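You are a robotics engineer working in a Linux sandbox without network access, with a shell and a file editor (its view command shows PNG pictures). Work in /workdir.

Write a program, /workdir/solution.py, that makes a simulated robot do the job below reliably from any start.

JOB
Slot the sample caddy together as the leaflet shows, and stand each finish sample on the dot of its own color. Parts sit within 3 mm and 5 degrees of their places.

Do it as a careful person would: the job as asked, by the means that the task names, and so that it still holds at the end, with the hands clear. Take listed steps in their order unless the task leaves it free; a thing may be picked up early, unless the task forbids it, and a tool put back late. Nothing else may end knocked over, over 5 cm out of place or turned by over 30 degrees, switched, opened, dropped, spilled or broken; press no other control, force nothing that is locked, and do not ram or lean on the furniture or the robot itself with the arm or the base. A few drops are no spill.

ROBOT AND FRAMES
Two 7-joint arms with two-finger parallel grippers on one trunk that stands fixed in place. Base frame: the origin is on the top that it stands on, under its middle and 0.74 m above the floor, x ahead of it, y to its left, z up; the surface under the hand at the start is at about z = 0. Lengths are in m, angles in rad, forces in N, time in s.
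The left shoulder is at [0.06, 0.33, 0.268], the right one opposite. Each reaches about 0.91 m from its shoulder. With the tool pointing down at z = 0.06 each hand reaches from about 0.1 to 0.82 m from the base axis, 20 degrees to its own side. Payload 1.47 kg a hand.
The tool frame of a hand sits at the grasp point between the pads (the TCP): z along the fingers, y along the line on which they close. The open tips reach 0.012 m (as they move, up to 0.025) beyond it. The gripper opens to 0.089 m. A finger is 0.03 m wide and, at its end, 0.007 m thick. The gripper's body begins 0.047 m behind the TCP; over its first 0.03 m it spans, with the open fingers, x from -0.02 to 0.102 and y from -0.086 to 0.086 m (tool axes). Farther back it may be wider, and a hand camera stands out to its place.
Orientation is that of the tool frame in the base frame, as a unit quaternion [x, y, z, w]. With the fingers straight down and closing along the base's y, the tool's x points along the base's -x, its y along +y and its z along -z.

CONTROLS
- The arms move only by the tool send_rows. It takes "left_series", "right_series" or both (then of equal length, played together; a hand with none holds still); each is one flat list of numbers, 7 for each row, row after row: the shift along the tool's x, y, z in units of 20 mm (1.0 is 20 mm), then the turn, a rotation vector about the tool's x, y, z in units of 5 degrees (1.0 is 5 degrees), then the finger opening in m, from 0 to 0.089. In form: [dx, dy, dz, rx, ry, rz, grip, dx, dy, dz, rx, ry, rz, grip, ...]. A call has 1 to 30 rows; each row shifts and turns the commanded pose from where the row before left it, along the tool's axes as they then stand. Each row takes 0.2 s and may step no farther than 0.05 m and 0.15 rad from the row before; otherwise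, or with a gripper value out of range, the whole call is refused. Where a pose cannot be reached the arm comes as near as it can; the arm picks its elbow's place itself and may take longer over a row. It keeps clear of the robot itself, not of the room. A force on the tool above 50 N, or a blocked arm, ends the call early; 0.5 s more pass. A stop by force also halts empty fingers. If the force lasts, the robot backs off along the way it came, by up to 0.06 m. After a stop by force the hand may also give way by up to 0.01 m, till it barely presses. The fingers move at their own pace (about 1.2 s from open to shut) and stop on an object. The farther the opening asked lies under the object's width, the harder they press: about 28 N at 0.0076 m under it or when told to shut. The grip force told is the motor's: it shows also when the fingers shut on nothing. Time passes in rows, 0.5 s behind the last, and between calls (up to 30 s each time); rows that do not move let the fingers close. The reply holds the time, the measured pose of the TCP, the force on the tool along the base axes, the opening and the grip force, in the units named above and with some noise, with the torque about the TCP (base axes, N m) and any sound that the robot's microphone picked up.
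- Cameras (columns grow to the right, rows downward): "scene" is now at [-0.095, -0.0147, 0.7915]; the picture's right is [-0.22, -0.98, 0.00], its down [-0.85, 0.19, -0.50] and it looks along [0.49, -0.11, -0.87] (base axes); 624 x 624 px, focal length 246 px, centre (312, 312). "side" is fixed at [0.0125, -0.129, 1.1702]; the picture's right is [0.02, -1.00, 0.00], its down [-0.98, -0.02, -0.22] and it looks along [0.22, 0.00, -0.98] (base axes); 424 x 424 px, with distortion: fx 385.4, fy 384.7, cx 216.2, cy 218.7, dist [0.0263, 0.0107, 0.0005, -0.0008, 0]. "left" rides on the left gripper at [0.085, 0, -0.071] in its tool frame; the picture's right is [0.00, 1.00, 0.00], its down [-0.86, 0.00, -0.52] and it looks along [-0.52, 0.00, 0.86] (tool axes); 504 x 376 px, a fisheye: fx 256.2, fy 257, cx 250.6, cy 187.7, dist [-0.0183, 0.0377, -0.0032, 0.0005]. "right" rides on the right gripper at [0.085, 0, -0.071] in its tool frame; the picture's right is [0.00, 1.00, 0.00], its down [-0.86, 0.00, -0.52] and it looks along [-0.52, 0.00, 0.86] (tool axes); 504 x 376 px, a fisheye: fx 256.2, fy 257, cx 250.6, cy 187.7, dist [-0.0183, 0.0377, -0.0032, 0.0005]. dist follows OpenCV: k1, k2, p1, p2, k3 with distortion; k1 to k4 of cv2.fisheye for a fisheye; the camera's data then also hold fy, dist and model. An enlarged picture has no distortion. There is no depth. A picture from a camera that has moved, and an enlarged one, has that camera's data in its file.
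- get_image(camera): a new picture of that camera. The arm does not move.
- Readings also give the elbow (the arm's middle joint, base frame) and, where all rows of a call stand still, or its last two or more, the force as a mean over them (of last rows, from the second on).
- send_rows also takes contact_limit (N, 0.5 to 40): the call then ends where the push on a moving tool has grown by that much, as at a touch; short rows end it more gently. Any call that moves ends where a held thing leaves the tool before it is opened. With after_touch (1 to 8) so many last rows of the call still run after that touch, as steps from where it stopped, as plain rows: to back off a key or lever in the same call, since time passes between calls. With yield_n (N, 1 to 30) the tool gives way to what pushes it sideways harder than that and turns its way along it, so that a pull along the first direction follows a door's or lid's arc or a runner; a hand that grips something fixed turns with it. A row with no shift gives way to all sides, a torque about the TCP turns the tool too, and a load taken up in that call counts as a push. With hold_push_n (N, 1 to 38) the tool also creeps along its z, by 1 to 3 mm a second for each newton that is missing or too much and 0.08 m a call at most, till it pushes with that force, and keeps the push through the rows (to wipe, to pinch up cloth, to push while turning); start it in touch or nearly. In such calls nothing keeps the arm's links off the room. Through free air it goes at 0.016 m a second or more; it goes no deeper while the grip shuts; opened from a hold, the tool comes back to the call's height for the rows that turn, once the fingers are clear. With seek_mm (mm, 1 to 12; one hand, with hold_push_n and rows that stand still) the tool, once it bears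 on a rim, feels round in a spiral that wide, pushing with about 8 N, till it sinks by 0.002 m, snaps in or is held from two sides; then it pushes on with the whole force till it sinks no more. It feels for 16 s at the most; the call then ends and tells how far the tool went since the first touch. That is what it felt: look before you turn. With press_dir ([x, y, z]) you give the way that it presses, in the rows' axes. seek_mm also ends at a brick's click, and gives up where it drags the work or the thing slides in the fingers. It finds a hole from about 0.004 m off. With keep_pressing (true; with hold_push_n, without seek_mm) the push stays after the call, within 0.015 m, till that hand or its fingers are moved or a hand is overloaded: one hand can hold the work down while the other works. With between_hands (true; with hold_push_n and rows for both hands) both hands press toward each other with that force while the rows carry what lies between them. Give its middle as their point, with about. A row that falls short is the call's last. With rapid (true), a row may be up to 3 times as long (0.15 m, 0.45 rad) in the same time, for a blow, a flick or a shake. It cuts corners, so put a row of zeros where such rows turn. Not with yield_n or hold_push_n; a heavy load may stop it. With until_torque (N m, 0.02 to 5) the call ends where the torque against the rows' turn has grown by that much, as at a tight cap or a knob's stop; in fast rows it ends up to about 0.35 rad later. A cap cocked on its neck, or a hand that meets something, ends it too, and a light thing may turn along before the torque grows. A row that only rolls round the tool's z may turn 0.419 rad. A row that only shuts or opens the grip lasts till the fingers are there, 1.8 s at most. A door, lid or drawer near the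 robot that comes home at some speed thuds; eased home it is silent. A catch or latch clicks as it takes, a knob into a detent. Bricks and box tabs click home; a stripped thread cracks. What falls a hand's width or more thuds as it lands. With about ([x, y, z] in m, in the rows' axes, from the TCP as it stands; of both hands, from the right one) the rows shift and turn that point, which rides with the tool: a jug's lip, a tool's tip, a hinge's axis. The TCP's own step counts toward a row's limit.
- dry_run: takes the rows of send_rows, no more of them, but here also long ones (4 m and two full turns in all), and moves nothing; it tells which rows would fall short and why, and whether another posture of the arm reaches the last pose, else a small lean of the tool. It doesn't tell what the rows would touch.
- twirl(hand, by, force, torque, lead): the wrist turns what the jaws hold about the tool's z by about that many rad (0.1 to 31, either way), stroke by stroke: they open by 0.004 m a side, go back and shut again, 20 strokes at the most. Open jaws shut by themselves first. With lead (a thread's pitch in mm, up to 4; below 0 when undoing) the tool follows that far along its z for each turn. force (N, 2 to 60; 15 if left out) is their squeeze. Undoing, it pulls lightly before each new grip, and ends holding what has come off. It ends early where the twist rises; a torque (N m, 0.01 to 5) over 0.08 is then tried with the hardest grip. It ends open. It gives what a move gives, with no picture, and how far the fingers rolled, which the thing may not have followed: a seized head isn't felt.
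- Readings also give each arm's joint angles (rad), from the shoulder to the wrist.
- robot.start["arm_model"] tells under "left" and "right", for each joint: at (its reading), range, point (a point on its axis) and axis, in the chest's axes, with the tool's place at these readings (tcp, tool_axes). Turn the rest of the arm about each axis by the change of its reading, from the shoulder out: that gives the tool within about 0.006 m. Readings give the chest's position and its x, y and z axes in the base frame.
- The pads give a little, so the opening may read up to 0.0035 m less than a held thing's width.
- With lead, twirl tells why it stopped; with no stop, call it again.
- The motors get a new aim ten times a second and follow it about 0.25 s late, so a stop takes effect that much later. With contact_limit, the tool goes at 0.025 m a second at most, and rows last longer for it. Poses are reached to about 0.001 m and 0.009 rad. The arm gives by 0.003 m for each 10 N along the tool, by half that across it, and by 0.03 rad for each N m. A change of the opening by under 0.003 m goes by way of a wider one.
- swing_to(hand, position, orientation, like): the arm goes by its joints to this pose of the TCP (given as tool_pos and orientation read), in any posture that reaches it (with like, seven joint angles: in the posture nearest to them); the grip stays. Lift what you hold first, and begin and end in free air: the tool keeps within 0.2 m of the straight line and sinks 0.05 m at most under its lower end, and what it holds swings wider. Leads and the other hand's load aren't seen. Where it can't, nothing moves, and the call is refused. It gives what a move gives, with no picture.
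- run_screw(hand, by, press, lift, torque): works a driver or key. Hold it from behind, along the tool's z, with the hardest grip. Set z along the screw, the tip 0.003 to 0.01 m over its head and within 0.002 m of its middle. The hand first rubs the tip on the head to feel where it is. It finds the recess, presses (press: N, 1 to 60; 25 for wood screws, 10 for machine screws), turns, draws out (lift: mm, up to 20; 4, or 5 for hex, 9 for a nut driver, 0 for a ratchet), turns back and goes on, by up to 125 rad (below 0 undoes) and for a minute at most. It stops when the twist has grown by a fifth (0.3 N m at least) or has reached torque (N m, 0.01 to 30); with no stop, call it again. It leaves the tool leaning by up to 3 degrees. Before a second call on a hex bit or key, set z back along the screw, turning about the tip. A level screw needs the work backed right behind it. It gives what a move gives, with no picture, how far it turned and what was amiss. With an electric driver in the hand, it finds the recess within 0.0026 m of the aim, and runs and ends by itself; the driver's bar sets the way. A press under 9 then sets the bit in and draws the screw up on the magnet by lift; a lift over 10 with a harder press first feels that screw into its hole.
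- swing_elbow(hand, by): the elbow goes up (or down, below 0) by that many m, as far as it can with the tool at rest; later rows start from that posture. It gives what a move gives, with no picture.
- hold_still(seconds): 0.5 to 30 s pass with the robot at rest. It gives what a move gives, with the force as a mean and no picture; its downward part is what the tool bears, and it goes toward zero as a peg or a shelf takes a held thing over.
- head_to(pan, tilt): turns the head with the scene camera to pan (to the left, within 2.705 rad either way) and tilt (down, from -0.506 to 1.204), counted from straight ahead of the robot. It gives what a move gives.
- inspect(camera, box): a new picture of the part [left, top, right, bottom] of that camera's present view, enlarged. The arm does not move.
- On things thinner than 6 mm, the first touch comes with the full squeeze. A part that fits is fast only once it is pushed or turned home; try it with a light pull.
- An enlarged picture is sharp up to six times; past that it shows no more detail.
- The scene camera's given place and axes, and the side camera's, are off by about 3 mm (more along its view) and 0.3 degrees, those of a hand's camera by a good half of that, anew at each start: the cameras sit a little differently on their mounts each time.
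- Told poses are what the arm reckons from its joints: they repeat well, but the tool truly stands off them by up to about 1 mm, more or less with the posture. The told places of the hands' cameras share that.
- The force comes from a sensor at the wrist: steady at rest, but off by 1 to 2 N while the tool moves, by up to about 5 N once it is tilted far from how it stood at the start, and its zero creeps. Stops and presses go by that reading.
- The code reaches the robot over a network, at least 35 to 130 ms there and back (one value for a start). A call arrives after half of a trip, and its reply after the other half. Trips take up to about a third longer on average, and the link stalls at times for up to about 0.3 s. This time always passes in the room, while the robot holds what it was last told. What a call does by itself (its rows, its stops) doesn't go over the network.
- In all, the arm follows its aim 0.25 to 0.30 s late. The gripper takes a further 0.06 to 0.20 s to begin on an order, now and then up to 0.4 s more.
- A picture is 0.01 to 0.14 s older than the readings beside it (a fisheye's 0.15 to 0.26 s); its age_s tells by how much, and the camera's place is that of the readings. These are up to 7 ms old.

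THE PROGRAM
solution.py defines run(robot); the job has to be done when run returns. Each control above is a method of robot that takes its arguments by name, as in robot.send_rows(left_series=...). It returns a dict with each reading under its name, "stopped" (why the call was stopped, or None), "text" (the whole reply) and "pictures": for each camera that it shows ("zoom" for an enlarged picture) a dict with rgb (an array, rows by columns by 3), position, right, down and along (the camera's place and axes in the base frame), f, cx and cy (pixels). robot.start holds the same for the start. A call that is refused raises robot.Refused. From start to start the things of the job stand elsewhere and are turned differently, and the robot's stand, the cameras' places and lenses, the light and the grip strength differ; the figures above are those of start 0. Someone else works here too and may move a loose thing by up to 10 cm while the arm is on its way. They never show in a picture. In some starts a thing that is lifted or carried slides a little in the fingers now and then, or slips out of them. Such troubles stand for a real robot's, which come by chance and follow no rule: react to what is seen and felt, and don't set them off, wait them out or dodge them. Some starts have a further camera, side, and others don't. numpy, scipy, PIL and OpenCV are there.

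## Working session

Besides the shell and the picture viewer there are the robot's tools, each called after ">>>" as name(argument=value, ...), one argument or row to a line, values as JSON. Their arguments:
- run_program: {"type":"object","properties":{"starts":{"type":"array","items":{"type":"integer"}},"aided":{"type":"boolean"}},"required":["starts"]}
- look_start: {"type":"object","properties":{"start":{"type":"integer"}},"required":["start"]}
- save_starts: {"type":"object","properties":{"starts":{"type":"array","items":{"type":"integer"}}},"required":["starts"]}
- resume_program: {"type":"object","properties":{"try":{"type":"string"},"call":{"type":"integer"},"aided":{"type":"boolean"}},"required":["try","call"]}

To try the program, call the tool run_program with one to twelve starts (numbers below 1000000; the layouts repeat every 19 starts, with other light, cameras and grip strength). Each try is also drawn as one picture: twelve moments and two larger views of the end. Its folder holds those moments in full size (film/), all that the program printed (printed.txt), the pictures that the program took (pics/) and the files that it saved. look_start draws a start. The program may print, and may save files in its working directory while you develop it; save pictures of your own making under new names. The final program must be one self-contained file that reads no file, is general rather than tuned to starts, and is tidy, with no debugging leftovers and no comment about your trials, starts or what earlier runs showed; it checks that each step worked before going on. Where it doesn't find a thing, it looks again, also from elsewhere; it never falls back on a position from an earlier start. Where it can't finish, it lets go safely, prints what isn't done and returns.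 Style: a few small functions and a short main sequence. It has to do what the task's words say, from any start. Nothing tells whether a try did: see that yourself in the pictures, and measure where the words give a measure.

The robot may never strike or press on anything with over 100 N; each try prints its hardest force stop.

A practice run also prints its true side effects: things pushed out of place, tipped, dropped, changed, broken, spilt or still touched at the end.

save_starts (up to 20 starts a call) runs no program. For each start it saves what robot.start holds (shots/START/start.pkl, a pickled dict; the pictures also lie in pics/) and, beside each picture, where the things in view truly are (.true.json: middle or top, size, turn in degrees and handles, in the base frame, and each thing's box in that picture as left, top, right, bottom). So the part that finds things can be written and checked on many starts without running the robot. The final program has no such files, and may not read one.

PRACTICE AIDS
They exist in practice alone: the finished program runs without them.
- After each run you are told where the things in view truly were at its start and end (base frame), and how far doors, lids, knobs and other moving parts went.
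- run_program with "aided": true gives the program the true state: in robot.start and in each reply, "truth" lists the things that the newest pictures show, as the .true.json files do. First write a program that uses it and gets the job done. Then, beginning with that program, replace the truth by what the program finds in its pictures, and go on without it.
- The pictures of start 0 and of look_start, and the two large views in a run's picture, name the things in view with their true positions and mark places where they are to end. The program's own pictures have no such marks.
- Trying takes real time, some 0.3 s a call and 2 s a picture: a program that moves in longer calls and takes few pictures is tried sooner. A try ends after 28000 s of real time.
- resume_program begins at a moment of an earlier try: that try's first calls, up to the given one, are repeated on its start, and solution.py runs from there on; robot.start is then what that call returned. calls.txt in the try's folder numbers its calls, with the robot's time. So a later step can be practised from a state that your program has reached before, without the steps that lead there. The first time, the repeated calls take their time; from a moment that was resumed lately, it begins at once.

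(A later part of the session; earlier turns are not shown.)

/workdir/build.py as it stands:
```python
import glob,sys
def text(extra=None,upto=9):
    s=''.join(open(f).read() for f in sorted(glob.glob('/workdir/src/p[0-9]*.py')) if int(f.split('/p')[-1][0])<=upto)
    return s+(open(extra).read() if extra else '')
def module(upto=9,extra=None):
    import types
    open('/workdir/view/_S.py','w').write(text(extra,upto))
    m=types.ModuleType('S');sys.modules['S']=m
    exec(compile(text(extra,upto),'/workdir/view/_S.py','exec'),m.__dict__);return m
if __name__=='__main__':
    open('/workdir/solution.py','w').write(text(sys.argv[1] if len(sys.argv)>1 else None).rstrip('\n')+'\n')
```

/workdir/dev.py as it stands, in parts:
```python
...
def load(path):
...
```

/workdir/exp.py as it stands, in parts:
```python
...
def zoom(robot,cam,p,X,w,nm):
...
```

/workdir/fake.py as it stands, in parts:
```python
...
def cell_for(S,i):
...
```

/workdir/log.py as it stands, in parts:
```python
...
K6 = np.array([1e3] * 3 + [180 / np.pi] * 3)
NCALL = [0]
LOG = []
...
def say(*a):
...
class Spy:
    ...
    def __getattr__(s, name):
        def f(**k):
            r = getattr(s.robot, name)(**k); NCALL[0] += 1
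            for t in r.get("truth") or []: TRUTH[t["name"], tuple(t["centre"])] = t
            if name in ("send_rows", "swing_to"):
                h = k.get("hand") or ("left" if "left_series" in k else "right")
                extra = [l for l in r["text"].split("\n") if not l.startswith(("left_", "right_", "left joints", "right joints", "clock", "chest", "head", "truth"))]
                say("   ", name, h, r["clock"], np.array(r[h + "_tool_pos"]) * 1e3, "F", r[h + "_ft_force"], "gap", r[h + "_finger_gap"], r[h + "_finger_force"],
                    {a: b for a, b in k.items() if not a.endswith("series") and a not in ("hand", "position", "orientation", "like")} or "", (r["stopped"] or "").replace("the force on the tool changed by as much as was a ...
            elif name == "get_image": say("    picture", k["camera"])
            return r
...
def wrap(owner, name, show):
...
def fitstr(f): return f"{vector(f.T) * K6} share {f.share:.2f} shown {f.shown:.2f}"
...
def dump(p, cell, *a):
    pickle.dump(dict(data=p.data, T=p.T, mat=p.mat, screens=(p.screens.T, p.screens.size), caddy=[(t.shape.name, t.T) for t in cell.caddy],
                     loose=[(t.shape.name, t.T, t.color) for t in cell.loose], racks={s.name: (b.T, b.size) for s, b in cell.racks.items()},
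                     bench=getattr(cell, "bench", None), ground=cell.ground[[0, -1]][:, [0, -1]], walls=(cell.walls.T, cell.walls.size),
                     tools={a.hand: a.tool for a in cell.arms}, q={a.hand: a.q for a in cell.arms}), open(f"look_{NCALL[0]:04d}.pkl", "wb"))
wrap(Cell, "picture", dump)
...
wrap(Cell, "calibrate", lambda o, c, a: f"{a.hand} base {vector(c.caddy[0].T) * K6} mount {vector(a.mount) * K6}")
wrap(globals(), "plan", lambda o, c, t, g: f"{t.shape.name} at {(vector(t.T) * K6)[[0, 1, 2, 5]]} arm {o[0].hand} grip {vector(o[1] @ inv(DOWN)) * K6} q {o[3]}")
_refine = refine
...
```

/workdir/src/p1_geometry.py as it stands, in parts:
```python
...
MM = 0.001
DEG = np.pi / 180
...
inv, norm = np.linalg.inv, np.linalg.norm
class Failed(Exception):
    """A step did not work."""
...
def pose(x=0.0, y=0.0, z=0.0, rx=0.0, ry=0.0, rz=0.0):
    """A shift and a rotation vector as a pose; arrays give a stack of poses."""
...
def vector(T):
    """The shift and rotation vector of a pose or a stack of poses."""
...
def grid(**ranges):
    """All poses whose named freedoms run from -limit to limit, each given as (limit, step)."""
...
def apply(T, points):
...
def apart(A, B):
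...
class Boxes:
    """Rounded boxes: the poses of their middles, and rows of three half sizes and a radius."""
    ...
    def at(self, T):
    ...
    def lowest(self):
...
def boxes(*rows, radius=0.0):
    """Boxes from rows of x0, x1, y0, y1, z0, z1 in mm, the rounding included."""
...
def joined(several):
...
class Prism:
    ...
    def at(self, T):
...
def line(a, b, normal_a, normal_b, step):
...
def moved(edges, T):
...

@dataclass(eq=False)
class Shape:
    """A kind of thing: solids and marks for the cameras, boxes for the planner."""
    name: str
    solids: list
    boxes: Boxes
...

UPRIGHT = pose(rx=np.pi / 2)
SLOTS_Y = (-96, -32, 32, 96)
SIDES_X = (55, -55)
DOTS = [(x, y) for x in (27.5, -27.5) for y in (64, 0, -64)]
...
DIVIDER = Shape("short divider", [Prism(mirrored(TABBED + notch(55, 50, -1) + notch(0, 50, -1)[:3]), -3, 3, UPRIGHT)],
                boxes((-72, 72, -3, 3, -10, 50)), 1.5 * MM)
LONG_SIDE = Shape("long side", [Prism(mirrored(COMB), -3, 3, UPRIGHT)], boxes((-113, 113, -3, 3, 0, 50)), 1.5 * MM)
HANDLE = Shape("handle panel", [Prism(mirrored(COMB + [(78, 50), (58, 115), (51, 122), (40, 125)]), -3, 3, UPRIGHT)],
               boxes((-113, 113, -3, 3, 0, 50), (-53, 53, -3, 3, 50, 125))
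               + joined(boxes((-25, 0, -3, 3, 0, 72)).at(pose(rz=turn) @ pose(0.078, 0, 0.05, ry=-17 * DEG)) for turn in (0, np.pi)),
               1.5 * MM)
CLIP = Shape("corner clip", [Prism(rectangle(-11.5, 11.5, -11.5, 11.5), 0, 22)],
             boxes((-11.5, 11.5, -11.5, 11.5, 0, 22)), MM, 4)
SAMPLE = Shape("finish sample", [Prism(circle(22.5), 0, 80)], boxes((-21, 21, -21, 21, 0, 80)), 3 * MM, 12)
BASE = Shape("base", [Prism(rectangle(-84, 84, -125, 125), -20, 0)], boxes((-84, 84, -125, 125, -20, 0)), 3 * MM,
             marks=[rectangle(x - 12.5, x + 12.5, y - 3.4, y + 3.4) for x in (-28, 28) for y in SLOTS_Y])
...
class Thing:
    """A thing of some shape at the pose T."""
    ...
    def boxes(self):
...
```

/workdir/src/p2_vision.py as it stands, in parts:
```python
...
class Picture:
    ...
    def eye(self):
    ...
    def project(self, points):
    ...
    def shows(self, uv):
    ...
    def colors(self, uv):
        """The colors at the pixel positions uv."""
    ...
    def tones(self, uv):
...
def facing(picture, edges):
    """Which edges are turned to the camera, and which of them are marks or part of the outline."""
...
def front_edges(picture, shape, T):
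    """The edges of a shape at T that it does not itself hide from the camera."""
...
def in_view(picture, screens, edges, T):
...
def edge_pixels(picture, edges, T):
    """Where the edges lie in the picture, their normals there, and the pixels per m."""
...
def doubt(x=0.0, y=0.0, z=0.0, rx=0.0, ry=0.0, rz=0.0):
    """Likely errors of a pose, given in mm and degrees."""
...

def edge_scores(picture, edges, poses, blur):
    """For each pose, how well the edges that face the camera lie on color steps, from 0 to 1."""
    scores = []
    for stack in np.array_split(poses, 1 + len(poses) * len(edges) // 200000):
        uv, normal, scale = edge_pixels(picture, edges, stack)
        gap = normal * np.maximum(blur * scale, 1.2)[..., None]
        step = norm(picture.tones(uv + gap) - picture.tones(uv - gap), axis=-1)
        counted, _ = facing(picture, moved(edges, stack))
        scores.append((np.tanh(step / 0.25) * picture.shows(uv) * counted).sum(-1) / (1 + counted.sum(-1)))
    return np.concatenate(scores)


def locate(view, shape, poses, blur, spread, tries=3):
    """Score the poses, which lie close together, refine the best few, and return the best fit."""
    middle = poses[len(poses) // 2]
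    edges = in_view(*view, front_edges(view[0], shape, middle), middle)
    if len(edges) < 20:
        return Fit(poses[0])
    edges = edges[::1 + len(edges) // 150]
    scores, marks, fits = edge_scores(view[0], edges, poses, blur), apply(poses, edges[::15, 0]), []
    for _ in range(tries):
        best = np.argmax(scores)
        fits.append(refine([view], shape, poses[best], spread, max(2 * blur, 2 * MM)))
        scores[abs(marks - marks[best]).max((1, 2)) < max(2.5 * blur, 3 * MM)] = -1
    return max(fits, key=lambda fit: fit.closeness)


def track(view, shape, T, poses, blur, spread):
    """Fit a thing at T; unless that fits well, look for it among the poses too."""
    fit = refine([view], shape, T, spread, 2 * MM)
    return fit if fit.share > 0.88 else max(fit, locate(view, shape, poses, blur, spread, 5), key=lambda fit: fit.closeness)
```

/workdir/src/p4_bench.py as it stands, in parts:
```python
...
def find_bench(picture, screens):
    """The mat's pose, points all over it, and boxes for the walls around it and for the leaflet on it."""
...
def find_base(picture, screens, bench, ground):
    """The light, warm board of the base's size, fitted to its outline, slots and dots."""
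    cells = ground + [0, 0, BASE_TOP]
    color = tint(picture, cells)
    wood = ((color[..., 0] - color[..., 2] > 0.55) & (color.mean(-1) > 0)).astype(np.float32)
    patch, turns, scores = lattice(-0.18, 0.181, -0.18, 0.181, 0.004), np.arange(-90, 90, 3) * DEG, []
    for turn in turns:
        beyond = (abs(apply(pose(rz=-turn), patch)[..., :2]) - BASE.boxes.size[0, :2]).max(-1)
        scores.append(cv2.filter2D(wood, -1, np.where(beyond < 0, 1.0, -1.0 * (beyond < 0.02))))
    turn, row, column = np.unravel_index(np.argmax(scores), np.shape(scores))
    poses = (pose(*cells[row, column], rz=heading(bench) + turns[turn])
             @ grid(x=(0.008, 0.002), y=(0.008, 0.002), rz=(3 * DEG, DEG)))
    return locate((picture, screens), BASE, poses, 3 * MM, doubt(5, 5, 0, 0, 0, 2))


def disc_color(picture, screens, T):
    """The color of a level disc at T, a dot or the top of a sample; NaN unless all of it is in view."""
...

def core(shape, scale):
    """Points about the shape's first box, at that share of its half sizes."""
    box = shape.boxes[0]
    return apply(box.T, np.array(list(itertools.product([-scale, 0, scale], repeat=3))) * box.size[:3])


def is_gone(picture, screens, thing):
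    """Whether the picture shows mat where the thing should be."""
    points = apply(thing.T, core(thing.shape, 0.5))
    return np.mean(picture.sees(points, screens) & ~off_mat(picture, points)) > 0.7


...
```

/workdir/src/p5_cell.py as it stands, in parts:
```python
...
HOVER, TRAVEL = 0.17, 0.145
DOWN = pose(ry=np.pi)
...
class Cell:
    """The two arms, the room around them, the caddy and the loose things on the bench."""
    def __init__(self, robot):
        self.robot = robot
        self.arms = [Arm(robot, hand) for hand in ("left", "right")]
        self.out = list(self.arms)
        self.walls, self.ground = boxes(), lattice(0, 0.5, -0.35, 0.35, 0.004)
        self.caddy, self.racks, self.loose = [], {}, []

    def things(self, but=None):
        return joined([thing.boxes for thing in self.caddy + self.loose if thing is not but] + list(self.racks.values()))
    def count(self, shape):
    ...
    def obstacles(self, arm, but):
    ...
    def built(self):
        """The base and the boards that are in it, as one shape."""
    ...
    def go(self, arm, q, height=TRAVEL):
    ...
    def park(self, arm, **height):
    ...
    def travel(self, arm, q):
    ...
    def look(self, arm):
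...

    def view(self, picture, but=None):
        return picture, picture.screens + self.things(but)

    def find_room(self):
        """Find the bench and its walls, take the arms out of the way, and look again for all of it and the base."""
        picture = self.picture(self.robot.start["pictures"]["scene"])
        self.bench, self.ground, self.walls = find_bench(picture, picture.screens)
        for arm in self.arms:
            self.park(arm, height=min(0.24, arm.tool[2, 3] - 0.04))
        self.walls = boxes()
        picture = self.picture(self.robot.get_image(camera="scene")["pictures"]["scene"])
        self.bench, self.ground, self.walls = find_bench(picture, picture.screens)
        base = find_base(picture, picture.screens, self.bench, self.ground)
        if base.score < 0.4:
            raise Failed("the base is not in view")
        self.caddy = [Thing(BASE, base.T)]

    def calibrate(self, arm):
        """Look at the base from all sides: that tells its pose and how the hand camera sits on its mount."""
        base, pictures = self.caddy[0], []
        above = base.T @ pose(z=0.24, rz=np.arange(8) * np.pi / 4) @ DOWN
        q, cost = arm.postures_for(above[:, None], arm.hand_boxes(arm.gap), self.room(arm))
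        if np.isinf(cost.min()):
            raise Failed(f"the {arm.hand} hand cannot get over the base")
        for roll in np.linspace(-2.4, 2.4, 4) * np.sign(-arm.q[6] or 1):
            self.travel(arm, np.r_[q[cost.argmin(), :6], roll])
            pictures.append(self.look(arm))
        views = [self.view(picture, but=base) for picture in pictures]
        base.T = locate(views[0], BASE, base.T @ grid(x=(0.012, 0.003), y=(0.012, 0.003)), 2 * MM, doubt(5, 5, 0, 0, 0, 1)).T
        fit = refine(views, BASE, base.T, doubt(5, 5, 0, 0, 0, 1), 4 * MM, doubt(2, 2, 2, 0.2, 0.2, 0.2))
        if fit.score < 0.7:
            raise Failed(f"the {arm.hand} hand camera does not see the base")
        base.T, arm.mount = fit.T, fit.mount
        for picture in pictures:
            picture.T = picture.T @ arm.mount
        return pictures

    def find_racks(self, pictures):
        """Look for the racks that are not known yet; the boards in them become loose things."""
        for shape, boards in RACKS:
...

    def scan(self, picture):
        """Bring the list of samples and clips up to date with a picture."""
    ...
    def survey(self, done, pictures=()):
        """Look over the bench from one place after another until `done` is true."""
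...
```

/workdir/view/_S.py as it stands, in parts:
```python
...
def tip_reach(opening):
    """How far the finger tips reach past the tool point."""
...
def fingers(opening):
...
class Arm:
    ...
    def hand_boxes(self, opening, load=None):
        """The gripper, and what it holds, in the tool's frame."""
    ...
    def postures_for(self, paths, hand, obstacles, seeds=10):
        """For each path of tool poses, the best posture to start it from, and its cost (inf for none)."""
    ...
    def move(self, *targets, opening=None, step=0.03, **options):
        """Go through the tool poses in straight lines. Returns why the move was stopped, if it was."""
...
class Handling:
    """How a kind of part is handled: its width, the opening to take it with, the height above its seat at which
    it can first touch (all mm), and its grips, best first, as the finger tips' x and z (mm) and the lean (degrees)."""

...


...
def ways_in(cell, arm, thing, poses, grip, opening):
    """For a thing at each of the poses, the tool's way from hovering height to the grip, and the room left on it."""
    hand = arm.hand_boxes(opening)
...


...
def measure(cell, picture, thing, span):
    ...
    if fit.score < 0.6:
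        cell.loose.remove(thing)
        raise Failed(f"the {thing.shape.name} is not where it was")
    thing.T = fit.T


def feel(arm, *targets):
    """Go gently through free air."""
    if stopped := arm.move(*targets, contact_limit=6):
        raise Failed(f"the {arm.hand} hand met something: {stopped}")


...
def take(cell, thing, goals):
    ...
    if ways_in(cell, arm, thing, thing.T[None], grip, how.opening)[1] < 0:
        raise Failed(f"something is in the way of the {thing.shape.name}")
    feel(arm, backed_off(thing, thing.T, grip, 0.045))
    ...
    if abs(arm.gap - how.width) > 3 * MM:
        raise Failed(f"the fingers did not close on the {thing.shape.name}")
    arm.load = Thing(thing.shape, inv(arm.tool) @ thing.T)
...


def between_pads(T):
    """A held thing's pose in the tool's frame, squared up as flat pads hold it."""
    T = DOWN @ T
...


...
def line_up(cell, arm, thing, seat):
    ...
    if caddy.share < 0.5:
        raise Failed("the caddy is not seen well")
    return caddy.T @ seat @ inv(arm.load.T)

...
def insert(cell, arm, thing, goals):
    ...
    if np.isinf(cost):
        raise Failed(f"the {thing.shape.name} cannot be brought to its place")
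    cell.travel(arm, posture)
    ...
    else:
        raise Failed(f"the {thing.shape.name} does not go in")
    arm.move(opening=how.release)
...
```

```bash
cd /workdir && grep -L '"dist"' shots/*/pics/000_scene.json | wc -l; grep -h -o '"f": [0-9.]*' shots/*/pics/000_scene.json | sort | tr '\n' ' '; cp -r src view/src_old && python3 - <<'E'
import re
p='src/p2_vision.py';s=open(p).read()
old=s[s.index("def edge_scores("):]
new='''def edge_scores(picture, edges, poses, blur):
    """For each pose, how well the edges that face the camera lie on color steps, from 0 to 1."""
    scores = []
    for stack in np.array_split(poses, 1 + len(poses) * len(edges) // 200000):
        uv, normal, scale = edge_pixels(picture, edges, stack)
        gap = normal * np.maximum(blur * scale, 1.2)[..., None]
        step = norm(picture.tones(uv + gap) - picture.tones(uv - gap), axis=-1)
        counted, _ = facing(picture, moved(edges, stack))
        scores.append((np.tanh(step / 0.25) * picture.shows(uv) * counted).sum(-1) / (1 + counted.sum(-1)))
    return np.concatenate(scores)


def locate(views, shape, poses, blur, spread):
    """Score the poses, which lie close together, refine the best few, and return the best fit."""
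    middle, scores, fits = poses[len(poses) // 2], np.zeros(len(poses)), []
    for picture, screens in views:
        edges = in_view(picture, screens, front_edges(picture, shape, middle), middle)
        if len(edges):
            scores += len(edges) * edge_scores(picture, edges[::1 + len(edges) // 150], poses, blur)
    corners = apply(poses, core(shape, 1))
    for _ in range(4):
        best = np.argmax(scores)
        fits.append(refine(views, shape, poses[best], spread, max(2 * blur, 2 * MM)))
        scores[abs(corners - corners[best]).max((1, 2)) < max(2.5 * blur, 3 * MM)] = -1
    return max(fits, key=lambda fit: fit.closeness)


def track(views, shape, T, poses, spread):
    """Fit a thing at T; unless that fits well, or about as well as any, find it among the poses."""
    fit = refine(views, shape, T, spread, 2 * MM)
    if fit.share > 0.88:
        return fit
    other = locate(views, shape, poses, 1.2 * MM, spread)
    return other if other.closeness > 1.1 * fit.closeness else fit
'''
s=s.replace(old,new);open(p,'w').write(s)

p='src/p4_bench.py';s=open(p).read()
core=s[s.index("def core("):s.index("def is_gone")]
s=s.replace(core,"").replace("locate((picture, screens), BASE","locate([(picture, screens)], BASE");open(p,'w').write(s)
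p='src/p1_geometry.py';s=open(p).read()
s=s.replace("UPRIGHT = pose(rx",core+"UPRIGHT = pose(rx",1)
open(p,'w').write(s)

p='src/p5_cell.py';s=open(p).read()
s=s.replace("locate(views[0], BASE","locate(views[:1], BASE")
s=s.replace('''    def view(self, picture, but=None):''','''    def zoom(self, T):
        """An enlarged picture of the place T by the scene camera."""
        middle = np.clip(self.scene.project(T[:3, 3]), 60, self.scene.size - 60).astype(int)
        reply = self.robot.inspect(camera="scene", box=np.r_[middle - 60, middle + 60].tolist())
        return self.picture(reply["pictures"]["zoom"], self.scene_mount)

    def view(self, picture, but=None):''')
s=s.replace('''        picture = self.picture(self.robot.get_image(camera="scene")["pictures"]["scene"])
        self.bench, self.ground, self.walls = find_bench(picture, picture.screens)
        base = find_base(picture, picture.screens, self.bench, self.ground)
''','''        self.scene = self.picture(self.robot.get_image(camera="scene")["pictures"]["scene"])
        self.bench, self.ground, self.walls = find_bench(self.scene, self.scene.screens)
        base = find_base(self.scene, self.scene.screens, self.bench, self.ground)
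''')
s=s.replace('''    def find_racks(self, pictures):''','''    def calibrate_scene(self, picture):
        """From its picture of the base, whose pose is known, tell how the scene camera sits on its mount."""
        base = self.caddy[0]
        fit = refine([self.view(picture, but=base)], BASE, base.T, doubt(), 12 * MM, doubt(3, 3, 4, 0.3, 0.3, 0.3))
        if fit.score < 0.5:
            raise Failed("the scene camera does not see the base")
        self.scene_mount = fit.mount

    def find_racks(self, pictures):''')
s=s.replace('''        self.caddy, self.racks, self.loose = [], {}, []
''','''        self.caddy, self.racks, self.loose = [], {}, []
        self.scene_mount = np.eye(4)
''')
open(p,'w').write(s)
E
cat > src/p6_work.py <<'E'


# ---------------------------------------------------------------- planning a grip

class Handling:
    """How a kind of part is handled: its width, the opening to take it with, the height above its seat at which
    it can first touch (all mm), and its grips, best first, as the finger tips' x and z (mm) and the lean (degrees)."""

    def __init__(self, width, opening, entry, grips):
        self.width, self.opening, self.entry = width * MM, opening * MM, entry * MM
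        x, z, lean = np.transpose(grips)
        self.grips = pose(x * MM, 0, z * MM, ry=lean * DEG) @ DOWN @ pose(z=-tip_reach(self.width))
        self.release = self.width + 7 * MM


LEANS = (0, 15, -15, 30, -30, 45, -45)
HANDLING = {
    DIVIDER: Handling(6, 24, 10, [(0, 20, 0), (0, 22, -15), (0, 22, 15)]),
    LONG_SIDE: Handling(6, 24, 50, [(-64, 22, 0), (-64, 33, -25), (-67, 32, -20), (-64, 33, -35)]),
    HANDLE: Handling(6, 24, 50, [(-25, 95, 0), (-10, 97, -15)]),
    CLIP: Handling(23, 45, 12, [(x, 14, lean) for x in (0, 7, -7) for lean in LEANS]),
    SAMPLE: Handling(45, 65, 60, [(0, 63, lean) for lean in LEANS])}


@dataclass
class Way:
    """How an arm gets to a grip of a thing at T: from a posture at hovering height down a straight line."""
    cost: float
    arm: Arm = None
    grip: np.ndarray = None
    T: np.ndarray = None
    posture: np.ndarray = None


def upward(shape, poses, grip):
    """The way back from a grip, for each m of height: along the tool for a thing on the mat, else straight up."""
    along = (poses @ grip)[..., :3, 2]
    return np.where(shape.boxes.at(poses).lowest()[..., None] < 3 * MM, along / along[..., 2:], [0, 0, 1])


def shifted(T, shift):
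    return pose(*np.moveaxis(shift, -1, 0)) @ T


def ways_in(cell, arm, thing, poses, grip, opening):
    """For a thing at each of the poses, the tool's way from hovering height to the grip, and the room left on it."""
    hand, tools = arm.hand_boxes(opening), poses @ grip
    rise = HOVER - np.minimum(thing.shape.boxes.at(poses).lowest(), hand.at(tools).lowest())
    paths = shifted(tools[:, None], (upward(thing.shape, poses, grip) * rise[:, None])[:, None] * np.linspace([1], [0], 9))
    gaps = hand.at(paths.reshape(-1, 4, 4)).gap(cell.obstacles(arm, but=thing))
    return paths, gaps.reshape(len(paths), -1).min(1)


def best_way(cell, arm, thing, poses, grip, opening):
    """The best of those ways; its cost is infinite where there is none."""
    poses = poses[((poses @ grip)[:, 2, 2] < -0.6) & (abs((poses @ grip)[:, 2, 1]) < 0.3)]
    if not len(poses):
        return Way(np.inf)
    paths, gaps = ways_in(cell, arm, thing, poses, grip, opening)
    free = np.flatnonzero(gaps > 0.5 * MM)
    if not len(free):
        return Way(np.inf)
    q, cost = arm.postures_for(paths[free], arm.hand_boxes(opening), cell.obstacles(arm, but=thing))
    cost += 0.01 / gaps[free]
    return Way(cost.min(), arm, grip, poses[free[cost.argmin()]], q[cost.argmin()])


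def plan(cell, thing, goals):
    """The best way to take a thing so that it can be put at one of the goals, or None."""
    how, best = HANDLING[thing.shape], Way(np.inf)
    for rank, grip in enumerate(how.grips):
        for arm in cell.arms:
            way = best_way(cell, arm, thing, thing.T @ thing.shape.turns, grip, how.opening)
            if way.cost < best.cost:
                way.cost += best_way(cell, arm, thing, goals, grip, how.release).cost + 2 * rank + (arm not in cell.out)
                best = min(best, way, key=lambda way: way.cost)
        if best.cost < 2 * rank + 14:
            break
    return best if best.arm else None


# ---------------------------------------------------------------- taking and placing

def measure(cell, pictures, thing, span):
    """Fit a thing that should stand within `span` of where it was last seen; else it is no longer known."""
    turn = 12 * DEG * (thing.shape is CLIP)
    poses = thing.T @ grid(x=(span, 2 * MM), y=(span, 2 * MM), rz=(turn, 6 * DEG))
    views = [cell.view(picture, but=thing) for picture in pictures]
    fit = track(views, thing.shape, thing.T, poses, doubt(3, 3, 0.3, 0.2, 0.2, 5))
    if fit.score < 0.6:
        cell.loose.remove(thing)
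        cell.scan(pictures[-1])
        raise Failed(f"the {thing.shape.name} is not where it was")
    thing.T = fit.T


def feel(arm, *targets):
    """Go gently through free air."""
    if stopped := arm.move(*targets, contact_limit=6):
        raise Failed(f"the {arm.hand} hand met something: {stopped}")


def rise(arm, back):
    """Draw the hand back to hovering height, along `back`."""
    height = HOVER - arm.hand_boxes(arm.gap, arm.load).at(arm.aim).lowest()
    if height > 5 * MM:
        arm.move(shifted(arm.aim, back * height))


def holds(arm, shape):
    return abs(arm.gap - HANDLING[shape].width) < 3 * MM


def take(cell, thing, way):
    """Measure a thing from above, a board also from one side, then take it and lift it."""
    arm, how, thing.T = way.arm, HANDLING[thing.shape], way.T
    cell.travel(arm, way.posture)
    hover, back = arm.aim, upward(thing.shape, way.T, way.grip)
    aside = 0.1 * np.sign((inv(hover) @ cell.caddy[0].T)[1, 3]) * (thing.shape in BOARDS)
    arm.move(hover @ pose(y=aside), opening=how.opening)
    pictures = [cell.look(arm)]
    measure(cell, pictures, thing, 0.01)
    cell.scan(pictures[0])
    if ways_in(cell, arm, thing, thing.T[None], way.grip, how.opening)[1] < 0:
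        raise Failed(f"something is in the way of the {thing.shape.name}")
    if aside:
        arm.move(hover)
    try:
        feel(arm, shifted(thing.T @ way.grip, 0.045 * back))
        measure(cell, pictures + [cell.look(arm)], thing, 0.004)
        feel(arm, shifted(thing.T @ way.grip, 0.04 * back), thing.T @ way.grip)
        arm.move(opening=0)
        if not holds(arm, thing.shape):
            arm.move(opening=how.opening)
            raise Failed(f"the fingers did not close on the {thing.shape.name}")
        arm.load, way.T = Thing(thing.shape, between_pads(inv(arm.tool) @ thing.T)), thing.T
    finally:
        rise(arm, back)


def between_pads(T):
    """A held thing's pose in the tool's frame, squared up as flat pads hold it."""
    T = DOWN @ T
    return DOWN @ pose(T[0, 3], 0, T[2, 3], ry=np.arctan2(T[0, 2], T[2, 2]))


def corners_apart(shape, A, B):
    return norm(apply(A, core(shape, 1)) - apply(B, core(shape, 1)), axis=1).max()


def measure_held(cell, arm, picture):
    """The held thing's pose in the tool's frame. Two cameras tell whether it has slid in the fingers."""
    shape, held = arm.load.shape, arm.load.T
    if not holds(arm, shape):
        raise Failed(f"the {shape.name} has left the fingers")
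    tool = picture.T @ inv(arm.camera @ arm.mount)
    views = [(picture, picture.screens) for picture in (picture, cell.zoom(tool))]
    slides = pose(z=0.02) @ grid(x=(0.01, 0.002), z=(0.022, 0.002), ry=(18 * DEG, 1.5 * DEG)) @ pose(z=-0.02)
    fit = track(views, shape, tool @ held, tool @ slides @ held, doubt(1.5, 0.5, 1.5, 0.4, 1.5, 0.4))
    if fit.share < 0.5:
        raise Failed(f"the {shape.name} is not seen well in the fingers")
    if corners_apart(shape, inv(tool) @ fit.T, held) > 3 * MM:
        arm.load.T = between_pads(inv(tool) @ fit.T)
    return inv(tool) @ refine(views[:1], shape, tool @ arm.load.T, doubt(0.1, 0.5, 0.05, 0.4, 0.05, 0.4), 1.5 * MM).T


def line_up(cell, arm, thing, goal):
    """The tool pose that puts the held thing at the goal; a seat in the caddy is measured in the same picture."""
    picture, base = cell.look(arm), cell.caddy[0]
    held = measure_held(cell, arm, picture)
    if apart(goal, base.T) < 0.13:
        screens = picture.screens + joined(other.boxes for other in cell.loose if other is not thing)
        caddy = refine([(picture, screens + arm.load.boxes.at(arm.tool))], cell.built(), base.T, doubt(1, 1, 0.5, 0.2, 0.2, 0.3), 2 * MM)
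        if caddy.share < 0.5:
            raise Failed("the caddy is not seen well")
        goal = caddy.T @ inv(base.T) @ goal
    if ways_in(cell, arm, thing, goal[None], inv(held), HANDLING[thing.shape].release)[1] < -2 * MM:
        raise Failed(f"the {thing.shape.name} is held too badly to be put in")
    return goal @ inv(held)


def lower(arm, home, entry):
    """Lower the held thing to its seat; where it lands on a rim, feel round for the way in. Tells if it got there."""
    arm.move(pose(z=entry + 0.002) @ home, pose(z=-0.006) @ home, contact_limit=8)
    if arm.tool[2, 3] - home[2, 3] > 2.5 * MM and holds(arm, arm.load.shape):
        arm.move(hold_push_n=10, seek_mm=3, press_dir=(-arm.aim[2, :3]).tolist())
        arm.move(pose(z=home[2, 3] - arm.aim[2, 3] - 0.006) @ arm.aim, contact_limit=12)
    return arm.tool[2, 3] - home[2, 3] < 2.5 * MM


def let_go(arm):
    arm.move(opening=HANDLING[arm.load.shape].release)
    arm.load = None


def put(cell, arm, thing, goals):
    """Carry the held thing over a goal, line it up, push it home and let go."""
    how = HANDLING[thing.shape]
    way = best_way(cell, arm, thing, goals, inv(arm.load.T), how.release)
    if np.isinf(way.cost):
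        raise Failed(f"the {thing.shape.name} cannot be brought to its place")
    cell.travel(arm, way.posture)
    back = upward(thing.shape, way.T, way.grip)
    try:
        feel(arm, shifted(line_up(cell, arm, thing, way.T), (how.entry + 0.006) * back))
        for _ in range(3):
            home = line_up(cell, arm, thing, way.T)
            if lower(arm, home, how.entry):
                thing.T = way.T
                return let_go(arm)
            arm.move(pose(z=home[2, 3] + how.entry + 0.006 - arm.aim[2, 3]) @ arm.aim)
        raise Failed(f"the {thing.shape.name} does not go in")
    finally:
        rise(arm, back)


def put_back(cell, thing, way):
    """Set the held thing down where it was taken from."""
    arm, back = way.arm, upward(thing.shape, way.T, way.grip)
    cell.travel(arm, way.posture)
    arm.move(shifted(way.T @ way.grip, 0.08 * back), way.T @ way.grip, pose(z=-0.004) @ way.T @ way.grip, contact_limit=6)
    let_go(arm)
    rise(arm, back)


def carry(cell, thing, way, goals):
    """Take a thing and put it at one of the goals. If that fails it is put back, or given up as lost."""
    arm = way.arm
    take(cell, thing, way)
    try:
        put(cell, arm, thing, goals)
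    except Failed:
        if holds(arm, thing.shape):
            put_back(cell, thing, way)
        else:
            arm.load = None
            cell.loose.remove(thing)
        raise
E
cat > src/p7_job.py <<'E'


# ---------------------------------------------------------------- the job

@dataclass
class Place:
    """Where a part belongs, in the base's frame; a sample's place has the color of its dot."""
    shape: Shape
    T: np.ndarray
    color: np.ndarray = None


def leaflet_places():
    """The places in the order of the leaflet's steps."""
    return ([Place(DIVIDER, pose(0, y * MM)) for y in SLOTS_Y]
            + [Place(LONG_SIDE, pose(x * MM, rz=np.pi / 2)) for x in SIDES_X] + [Place(HANDLE, pose(rz=np.pi / 2))]
            + [Place(CLIP, pose(x * MM, y * MM, 38 * MM)) for x in SIDES_X for y in (96, -96)]
            + [Place(SAMPLE, pose(x * MM, y * MM)) for x, y in DOTS])


def all_found(cell, places):
    return all(cell.count(place.shape) >= sum(other.shape is place.shape for other in places) for place in places)


def prepare(cell, places):
    """Find the room and the base, calibrate the cameras, read the dots' colors and find the parts."""
    cell.find_room()
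    base = cell.caddy[0]
    close_up = cell.zoom(base.T)
    pictures = [picture for arm in cell.arms for picture in cell.calibrate(arm)]
    cell.find_racks(pictures)
    cell.survey(lambda: all_found(cell, places), pictures)
    cell.calibrate_scene(close_up)
    for place in places:
        if place.shape is SAMPLE:
            place.color = np.nanmedian([disc_color(*cell.view(picture, but=base), base.T @ place.T) for picture in pictures], 0)


def parts_for(cell, places):
    """The loose things that could fill the first place; samples are paired with the dots by their colors."""
    things = [thing for thing in cell.loose if thing.shape is places[0].shape]
    if places[0].shape is not SAMPLE:
        return things
    change = np.array([[thing.color - place.color for thing in things] for place in places])
    change -= 0.7 * change.mean(-1, keepdims=True)
    return [things[linear_sum_assignment((change ** 2).sum(-1))[1][0]]]


def free_spots(cell, thing):
    """Poses for a thing on the mat, near where it is, with room all round."""
    spots = cell.ground[10:-10:8, 10:-10:8].reshape(-1, 3)
    room = Boxes(pose(*spots.T)[:, None] @ pose(z=0.05), np.zeros((1, 4))).gap(
        cell.things() + cell.room(cell.arms[0]) + cell.room(cell.arms[1]), far=0.11)
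    best = spots[np.argsort(norm(spots - cell.caddy[0].T[:3, 3], axis=1) - 10 * room)[:4]]
    return (pose(*best.T)[:, None] @ pose(rz=np.arange(8) * np.pi / 4)).reshape(-1, 4, 4)


def make_way(cell, things, goals):
    """Move a loose clip or sample that is in the way to a free spot, or else the thing itself."""
    thing = things[0]
    small = sorted((other for other in cell.loose if other.shape not in BOARDS), key=lambda other: apart(other.T, thing.T))
    for other in small[:4]:
        cell.loose.remove(other)
        helps = other is thing or plan(cell, thing, goals)
        cell.loose.append(other)
        if helps and (way := plan(cell, other, spots := free_spots(cell, other))):
            return carry(cell, other, way, spots)
    raise Failed(f"no grip serves for the {thing.shape.name}")


def is_seated(cell, arm, thing):
    """Whether two cameras see a thing at the place where it was just put; if not, where they see it is noted."""
    views = [cell.view(picture, but=thing) for picture in (cell.look(arm), cell.zoom(thing.T))]
    poses = thing.T @ grid(x=(0.006, 0.002), y=(0.006, 0.002), z=(0.012, 0.002))
    fit = track(views, thing.shape, thing.T, poses, doubt(1.5, 1.5, 1.5, 1, 1, 1))
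    if fit.share < 0.5:
        cell.loose.remove(thing)
        return False
    if apart(fit.T, thing.T) > 2.8 * MM:
        thing.T = fit.T
        return False
    return True


def fill(cell, places):
    """Put the right part into the first of the places, trying again where something goes wrong."""
    place = places[0]
    goals, trouble = cell.caddy[0].T @ place.T @ place.shape.turns, f"the {place.shape.name} does not stay in its place"
    for _ in range(10):
        cell.survey(lambda: all_found(cell, places))
        try:
            things = parts_for(cell, places)
            thing, way = next(((thing, way) for thing in things if (way := plan(cell, thing, goals))), (None, None))
            if not way:
                make_way(cell, things, goals)
                continue
            carry(cell, thing, way, goals)
            if is_seated(cell, way.arm, thing):
                cell.loose.remove(thing)
                return cell.caddy.append(thing)
        except Failed as failure:
            trouble = str(failure)
    raise Failed(trouble)


def run(robot):
    cell, places = Cell(robot), leaflet_places()
    try:
        prepare(cell, places)
        while places:
            fill(cell, places)
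            places.pop(0)
    except Failed as failure:
        print(f"Stopped: {failure}. Not placed: {', '.join(place.shape.name for place in places)}.")
    for arm in cell.arms:
        with suppress(Failed):
            cell.park(arm)
E
python3 - <<'E'
p='/workdir/src/p1_geometry.py';s=open(p).read()
s=s.replace("\n\n\n@dataclass(eq=False)\nclass Thing:","\nBOARDS = (DIVIDER, LONG_SIDE, HANDLE)\n\n\n@dataclass(eq=False)\nclass Thing:")
open(p,'w').write(s)
p='/workdir/log.py';s=open(p).read()
s=s[:s.index('wrap(globals(), "plan"')]+'''wrap(globals(), "take", lambda o, c, t, w: None)
_take = take
def take(c, t, w):
    say(f"plan {t.shape.name} at {(vector(t.T) * K6)[[0, 1, 2, 5]]} arm {w.arm.hand} grip {vector(w.grip @ inv(DOWN)) * K6} q {w.posture} cost {w.cost:.0f}", t.color)
    return _take(c, t, w)
_refine = refine
def refine(views, shape, T, *a):
    f = _refine(views, shape, T, *a)
    import sys
    who = sys._getframe(1).f_code.co_name
    if who not in ("search", "locate"): say("  refine", who, shape.name, fitstr(f), f"close {f.closeness:.2f} moved", vector(inv(T) @ f.T) * K6)
    return f
wrap(globals(), "locate", lambda f, v, shape, poses, *a: f"{shape.name} {fitstr(f)} close {f.closeness:.2f} moved {vector(inv(poses[len(poses) // 2]) @ f.T) * K6}")
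wrap(globals(), "line_up", lambda T, c, arm, t, goal: f"tool off home {vector(inv(T) @ arm.tool) * K6} lag {vector(inv(arm.aim) @ arm.tool) * K6}")
wrap(globals(), "lower", lambda ok, arm, home, e: f"{ok} off {(arm.tool - home)[:3, 3] * 1e3}")
wrap(globals(), "is_seated", lambda ok, *a: f"{ok}")
for _n in ("put", "put_back", "make_way"): wrap(globals(), _n, lambda *a: "done")
wrap(Cell, "survey", lambda *a: None)
wrap(Cell, "calibrate_scene", lambda o, c, p: f"{vector(c.scene_mount) * K6}")
wrap(globals(), "prepare", lambda o, c, places: "\\n" + "\\n".join([f"{t.shape.name} {(vector(t.T) * K6)[[0, 1, 5]]} {t.color}" for t in c.loose] + [f"dot {p.color}" for p in places[11:]]))
_fill = fill
def fill(c, places):
    say("=====", 17 - len(places), places[0].shape.name)
    return _fill(c, places)
_run = run
def run(robot):
    _run(Spy(robot))
    print("calls", NCALL, "cpu", round(time.process_time()), *sorted({l for l in LOG if "FAILED" in l}, key=lambda l: int(l.split()[1][1:]))[:12], sep="\\n")
'''
s=s.replace('''elif name == "get_image": say("    picture", k["camera"])''','''elif name in ("get_image", "inspect"): say("    picture", k["camera"])''')
s=s.replace('''tools={a.hand: a.tool''','''load={a.hand: a.load and (a.load.shape.name, a.load.T) for a in cell.arms}, tools={a.hand: a.tool''')
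s=s.replace('''                extra = [l for l in r["text"].split("\\n") if not l.startswith(("left_", "right_", "left joints", "right joints", "clock", "chest", "head", "truth"))]''','''                extra = [l for l in r["text"].split("\\n") if not l.startswith(("left_", "right_", "left joints", "right joints", "clock", "chest", "head", "truth", "stopped"))]''')
open(p,'w').write(s)
E
cat > t_plan.py <<'E'
import build,time,fake,sys
from dev import *
S=build.module();MM=S.MM
for i in map(int,sys.argv[1:]):
    c=fake.cell_for(S,i);t0=time.time();line=f'{i}: '
    w=c.walls;c.walls=c.start_walls
    try:
        for a in c.arms: c.park(a,height=min(0.24,a.tool[2,3]-0.04))
    except S.Failed as e: line+=f'PARK {e} '
    c.walls=w
    order=['grey','brown','black','white','yellow','red']
    def carry(c,t,way,goals):
        global line
        how=S.HANDLING[t.shape];arm=way.arm;g=[n for n,x in enumerate(how.grips) if np.allclose(x,way.grip)][0]
        c.travel(arm,way.posture);arm.load=S.Thing(t.shape,S.inv(way.grip))
        w2=S.best_way(c,arm,t,goals,way.grip,how.release);c.travel(arm,w2.posture);arm.load=None;t.T=w2.T
        line+=f' {t.shape.name.split()[-1][0]}{arm.hand[0].upper()}{g}({way.cost:.0f})'
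    S.carry=carry
    for k,p in enumerate(S.leaflet_places()):
        shape=p.shape;goals=c.caddy[0].T@p.T@shape.turns
        ts=[t for t in c.loose if t.shape is shape and (shape is not S.SAMPLE or t.color==order[k-11])]
        if ts:
            try:
                for _ in range(3):
                    t,way=next(((t,w) for t in ts if (w:=S.plan(c,t,goals))),(ts[0],None))
                    if way: carry(c,t,way,goals);break
                    line+=' RELAY';S.make_way(c,ts,goals)
            except S.Failed as e: line+=f' [{shape.name} {t.T[:2,3]} {e}]';c.arms[0].load=c.arms[1].load=None
            c.loose.remove(t)
        c.caddy.append(S.Thing(shape,goals[0]))
    print(line,f'{time.time()-t0:.0f}s swings',sum(getattr(a,'swings',0) for a in c.arms),flush=True)
E
(python3 t_plan.py 0 2 > view/a.txt &  python3 t_plan.py 7 8 > view/b.txt; wait); cat view/a.txt view/b.txt
```

```text
19
"f": 236.1 "f": 241.7 "f": 246.1 "f": 246.9 "f": 252.5 "f": 264.9 "f": 272.8 "f": 282.4 "f": 283.7 "f": 284.5 "f": 290.9 "f": 294.6 "f": 295.9 "f": 296.3 "f": 297.1 "f": 305.4 "f": 306.3 "f": 313.3 "f": 323.9 0:  dL0(7) dL0(5) dL0(6) dL0(5) sL0(8) sR2(15) pR0(5) cR0(10) cR0(9) cL0(11) cR0(12) sL0(8) sL0(7) sR0(8) sR0(7) sR0(7) 11s swings 43
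2:  dL0(7) dL0(5) dL0(6) dL0(6) sL0(7) sL1(11) pL0(5) cL0(10) cL0(10) cL3(31) cL0(10) sL0(7) sL0(7) sR0(8) sL0(8) sL0(7) 10s swings 39
7:  dL0(7) dL0(6) dL0(6) dL0(5) sL0(7) sL1(11) pL0(5) cL0(12) cL0(9) cL0(9) cL12(34) sR1(10) sL0(9) sL0(7) sL0(7) sR0(8) 9s swings 42
8:  dL0(7) dL0(5) dL0(6) dL0(6) sL0(7) sL1(11) pL0(5) cL0(9) cL0(9) cL0(10) cL3(31) sL1(11) sL0(7) sL0(7) sL0(7) sL0(7) 10s swings 36
```

```bash
cd /workdir && python3 build.py log.py && python3 -c "import solution"
```

```text
(no output)
```

>>> run_program(
  starts=[22,31],
)

```text
start 22: the program ran to its end; ended at 787 s after 501 calls; force stops 0; side effects: none; picture: runs/015_start22/film.png
truly, at the start (base frame, m): short divider middle [0.372, 0.298, 0.036], turned -6.0 degrees; short divider middle [0.376, 0.337, 0.036], turned -6.0 degrees; short divider middle [0.38, 0.377, 0.036], turned -6.0 degrees; short divider middle [0.384, 0.417, 0.036], turned -6.0 degrees; long side middle [0.333, -0.075, 0.031], turned -6.0 degrees; long side middle [0.328, -0.12, 0.031], turned -6.0 degrees; handle panel middle [0.323, -0.165, 0.069], turned -6.0 degrees; corner clip middle [0.195, 0.058, 0.011], turned 117.0 degrees; corner clip middle [0.16, -0.042, 0.011], turned -54.0 degrees; corner clip middle [0.132, -0.145, 0.011], turned -25.0 degrees; corner clip middle [0.131, -0.232, 0.011], turned 122.0 degrees; white finish sample middle [0.272, -0.272, 0.04], turned -57.0 degrees; yellow finish sample middle [0.339, 0.508, 0.04], turned 89.0 degrees; red finish sample middle [0.511, -0.199, 0.04], turned 30.0 degrees; grey finish sample middle [0.21, 0.13, 0.04], turned 101.0 degrees; brown finish sample middle [0.5, 0.131, 0.04], turned 95.0 degrees
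truly, at the end (base frame, m): short divider middle [0.339, 0.019, 0.04], turned -7.0 degrees; short divider middle [0.347, 0.083, 0.04], turned -7.0 degrees; short divider middle [0.355, 0.146, 0.04], turned -7.0 degrees; short divider middle [0.363, 0.21, 0.04], turned -7.0 degrees; long side middle [0.405, 0.108, 0.045], turned -97.0 degrees; long side middle [0.297, 0.121, 0.045], turned -97.0 degrees; handle panel middle [0.351, 0.115, 0.083], turned 83.0 degrees; corner clip middle [0.195, 0.058, 0.011], turned 117.0 degrees; corner clip middle [0.16, -0.042, 0.011], turned -54.0 degrees; corner clip middle [0.132, -0.145, 0.011], turned -25.0 degrees; corner clip middle [0.131, -0.232, 0.011], turned 122.0 degrees; white finish sample middle [0.272, -0.272, 0.04], turned -57.0 degrees; yellow finish sample middle [0.339, 0.508, 0.04], turned 89.0 degrees; red finish sample middle [0.511, -0.199, 0.04], turned 30.0 degrees; grey finish sample middle [0.21, 0.13, 0.04], turned 101.0 degrees; brown finish sample middle [0.5, 0.131, 0.04], turned 95.0 degrees
Stopped: the handle panel does not stay in its place. Not placed: handle panel, corner clip, corner clip, corner clip, corner clip, finish sample, finish sample, finish sample, finish sample, finish sample, finish sample.
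calls
[501]
cpu
64

start 31: the program ran to its end; ended at 644 s after 399 calls; force stops 0; side effects: none; picture: runs/015_start31/film.png
truly, at the start (base frame, m): short divider middle [0.372, 0.198, 0.036], turned -6.0 degrees; short divider middle [0.376, 0.237, 0.036], turned -6.0 degrees; short divider middle [0.38, 0.277, 0.036], turned -6.0 degrees; short divider middle [0.384, 0.317, 0.036], turned -6.0 degrees; long side middle [0.333, -0.175, 0.031], turned -6.0 degrees; long side middle [0.328, -0.22, 0.031], turned -6.0 degrees; handle panel middle [0.323, -0.265, 0.069], turned -6.0 degrees; corner clip middle [0.061, -0.219, 0.011], turned 23.0 degrees; corner clip middle [0.26, -0.446, 0.011], turned 177.0 degrees; corner clip middle [0.172, -0.089, 0.011], turned -27.0 degrees; corner clip middle [0.073, -0.166, 0.011], turned -159.0 degrees; white finish sample middle [0.306, -0.39, 0.04], turned 96.0 degrees; yellow finish sample middle [0.467, 0.376, 0.04], turned -146.0 degrees; red finish sample middle [0.495, -0.052, 0.04], turned 59.0 degrees; grey finish sample middle [0.164, 0.306, 0.04], turned 17.0 degrees; brown finish sample middle [0.554, 0.25, 0.04], turned 76.0 degrees
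truly, at the end (base frame, m): short divider middle [0.341, -0.081, 0.04], turned -5.0 degrees; short divider middle [0.348, -0.017, 0.04], turned -5.0 degrees; short divider middle [0.353, 0.047, 0.04], turned -5.0 degrees; short divider middle [0.359, 0.111, 0.04], turned -5.0 degrees; long side middle [0.333, -0.175, 0.031], turned -6.0 degrees; long side middle [0.328, -0.22, 0.031], turned -6.0 degrees; handle panel middle [0.323, -0.265, 0.069], turned -6.0 degrees; corner clip middle [0.061, -0.219, 0.011], turned 23.0 degrees; corner clip middle [0.26, -0.446, 0.011], turned 177.0 degrees; corner clip middle [0.172, -0.089, 0.011], turned -27.0 degrees; corner clip middle [0.073, -0.166, 0.011], turned -159.0 degrees; white finish sample middle [0.306, -0.39, 0.04], turned 96.0 degrees; yellow finish sample middle [0.467, 0.376, 0.04], turned -146.0 degrees; red finish sample middle [0.495, -0.052, 0.04], turned 59.0 degrees; grey finish sample middle [0.164, 0.306, 0.04], turned 17.0 degrees; brown finish sample middle [0.554, 0.25, 0.04], turned 76.0 degrees
Stopped: the short divider does not stay in its place. Not placed: short divider, long side, long side, handle panel, corner clip, corner clip, corner clip, corner clip, finish sample, finish sample, finish sample, finish sample, finish sample, finish sample.
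calls
[399]
cpu
73
```

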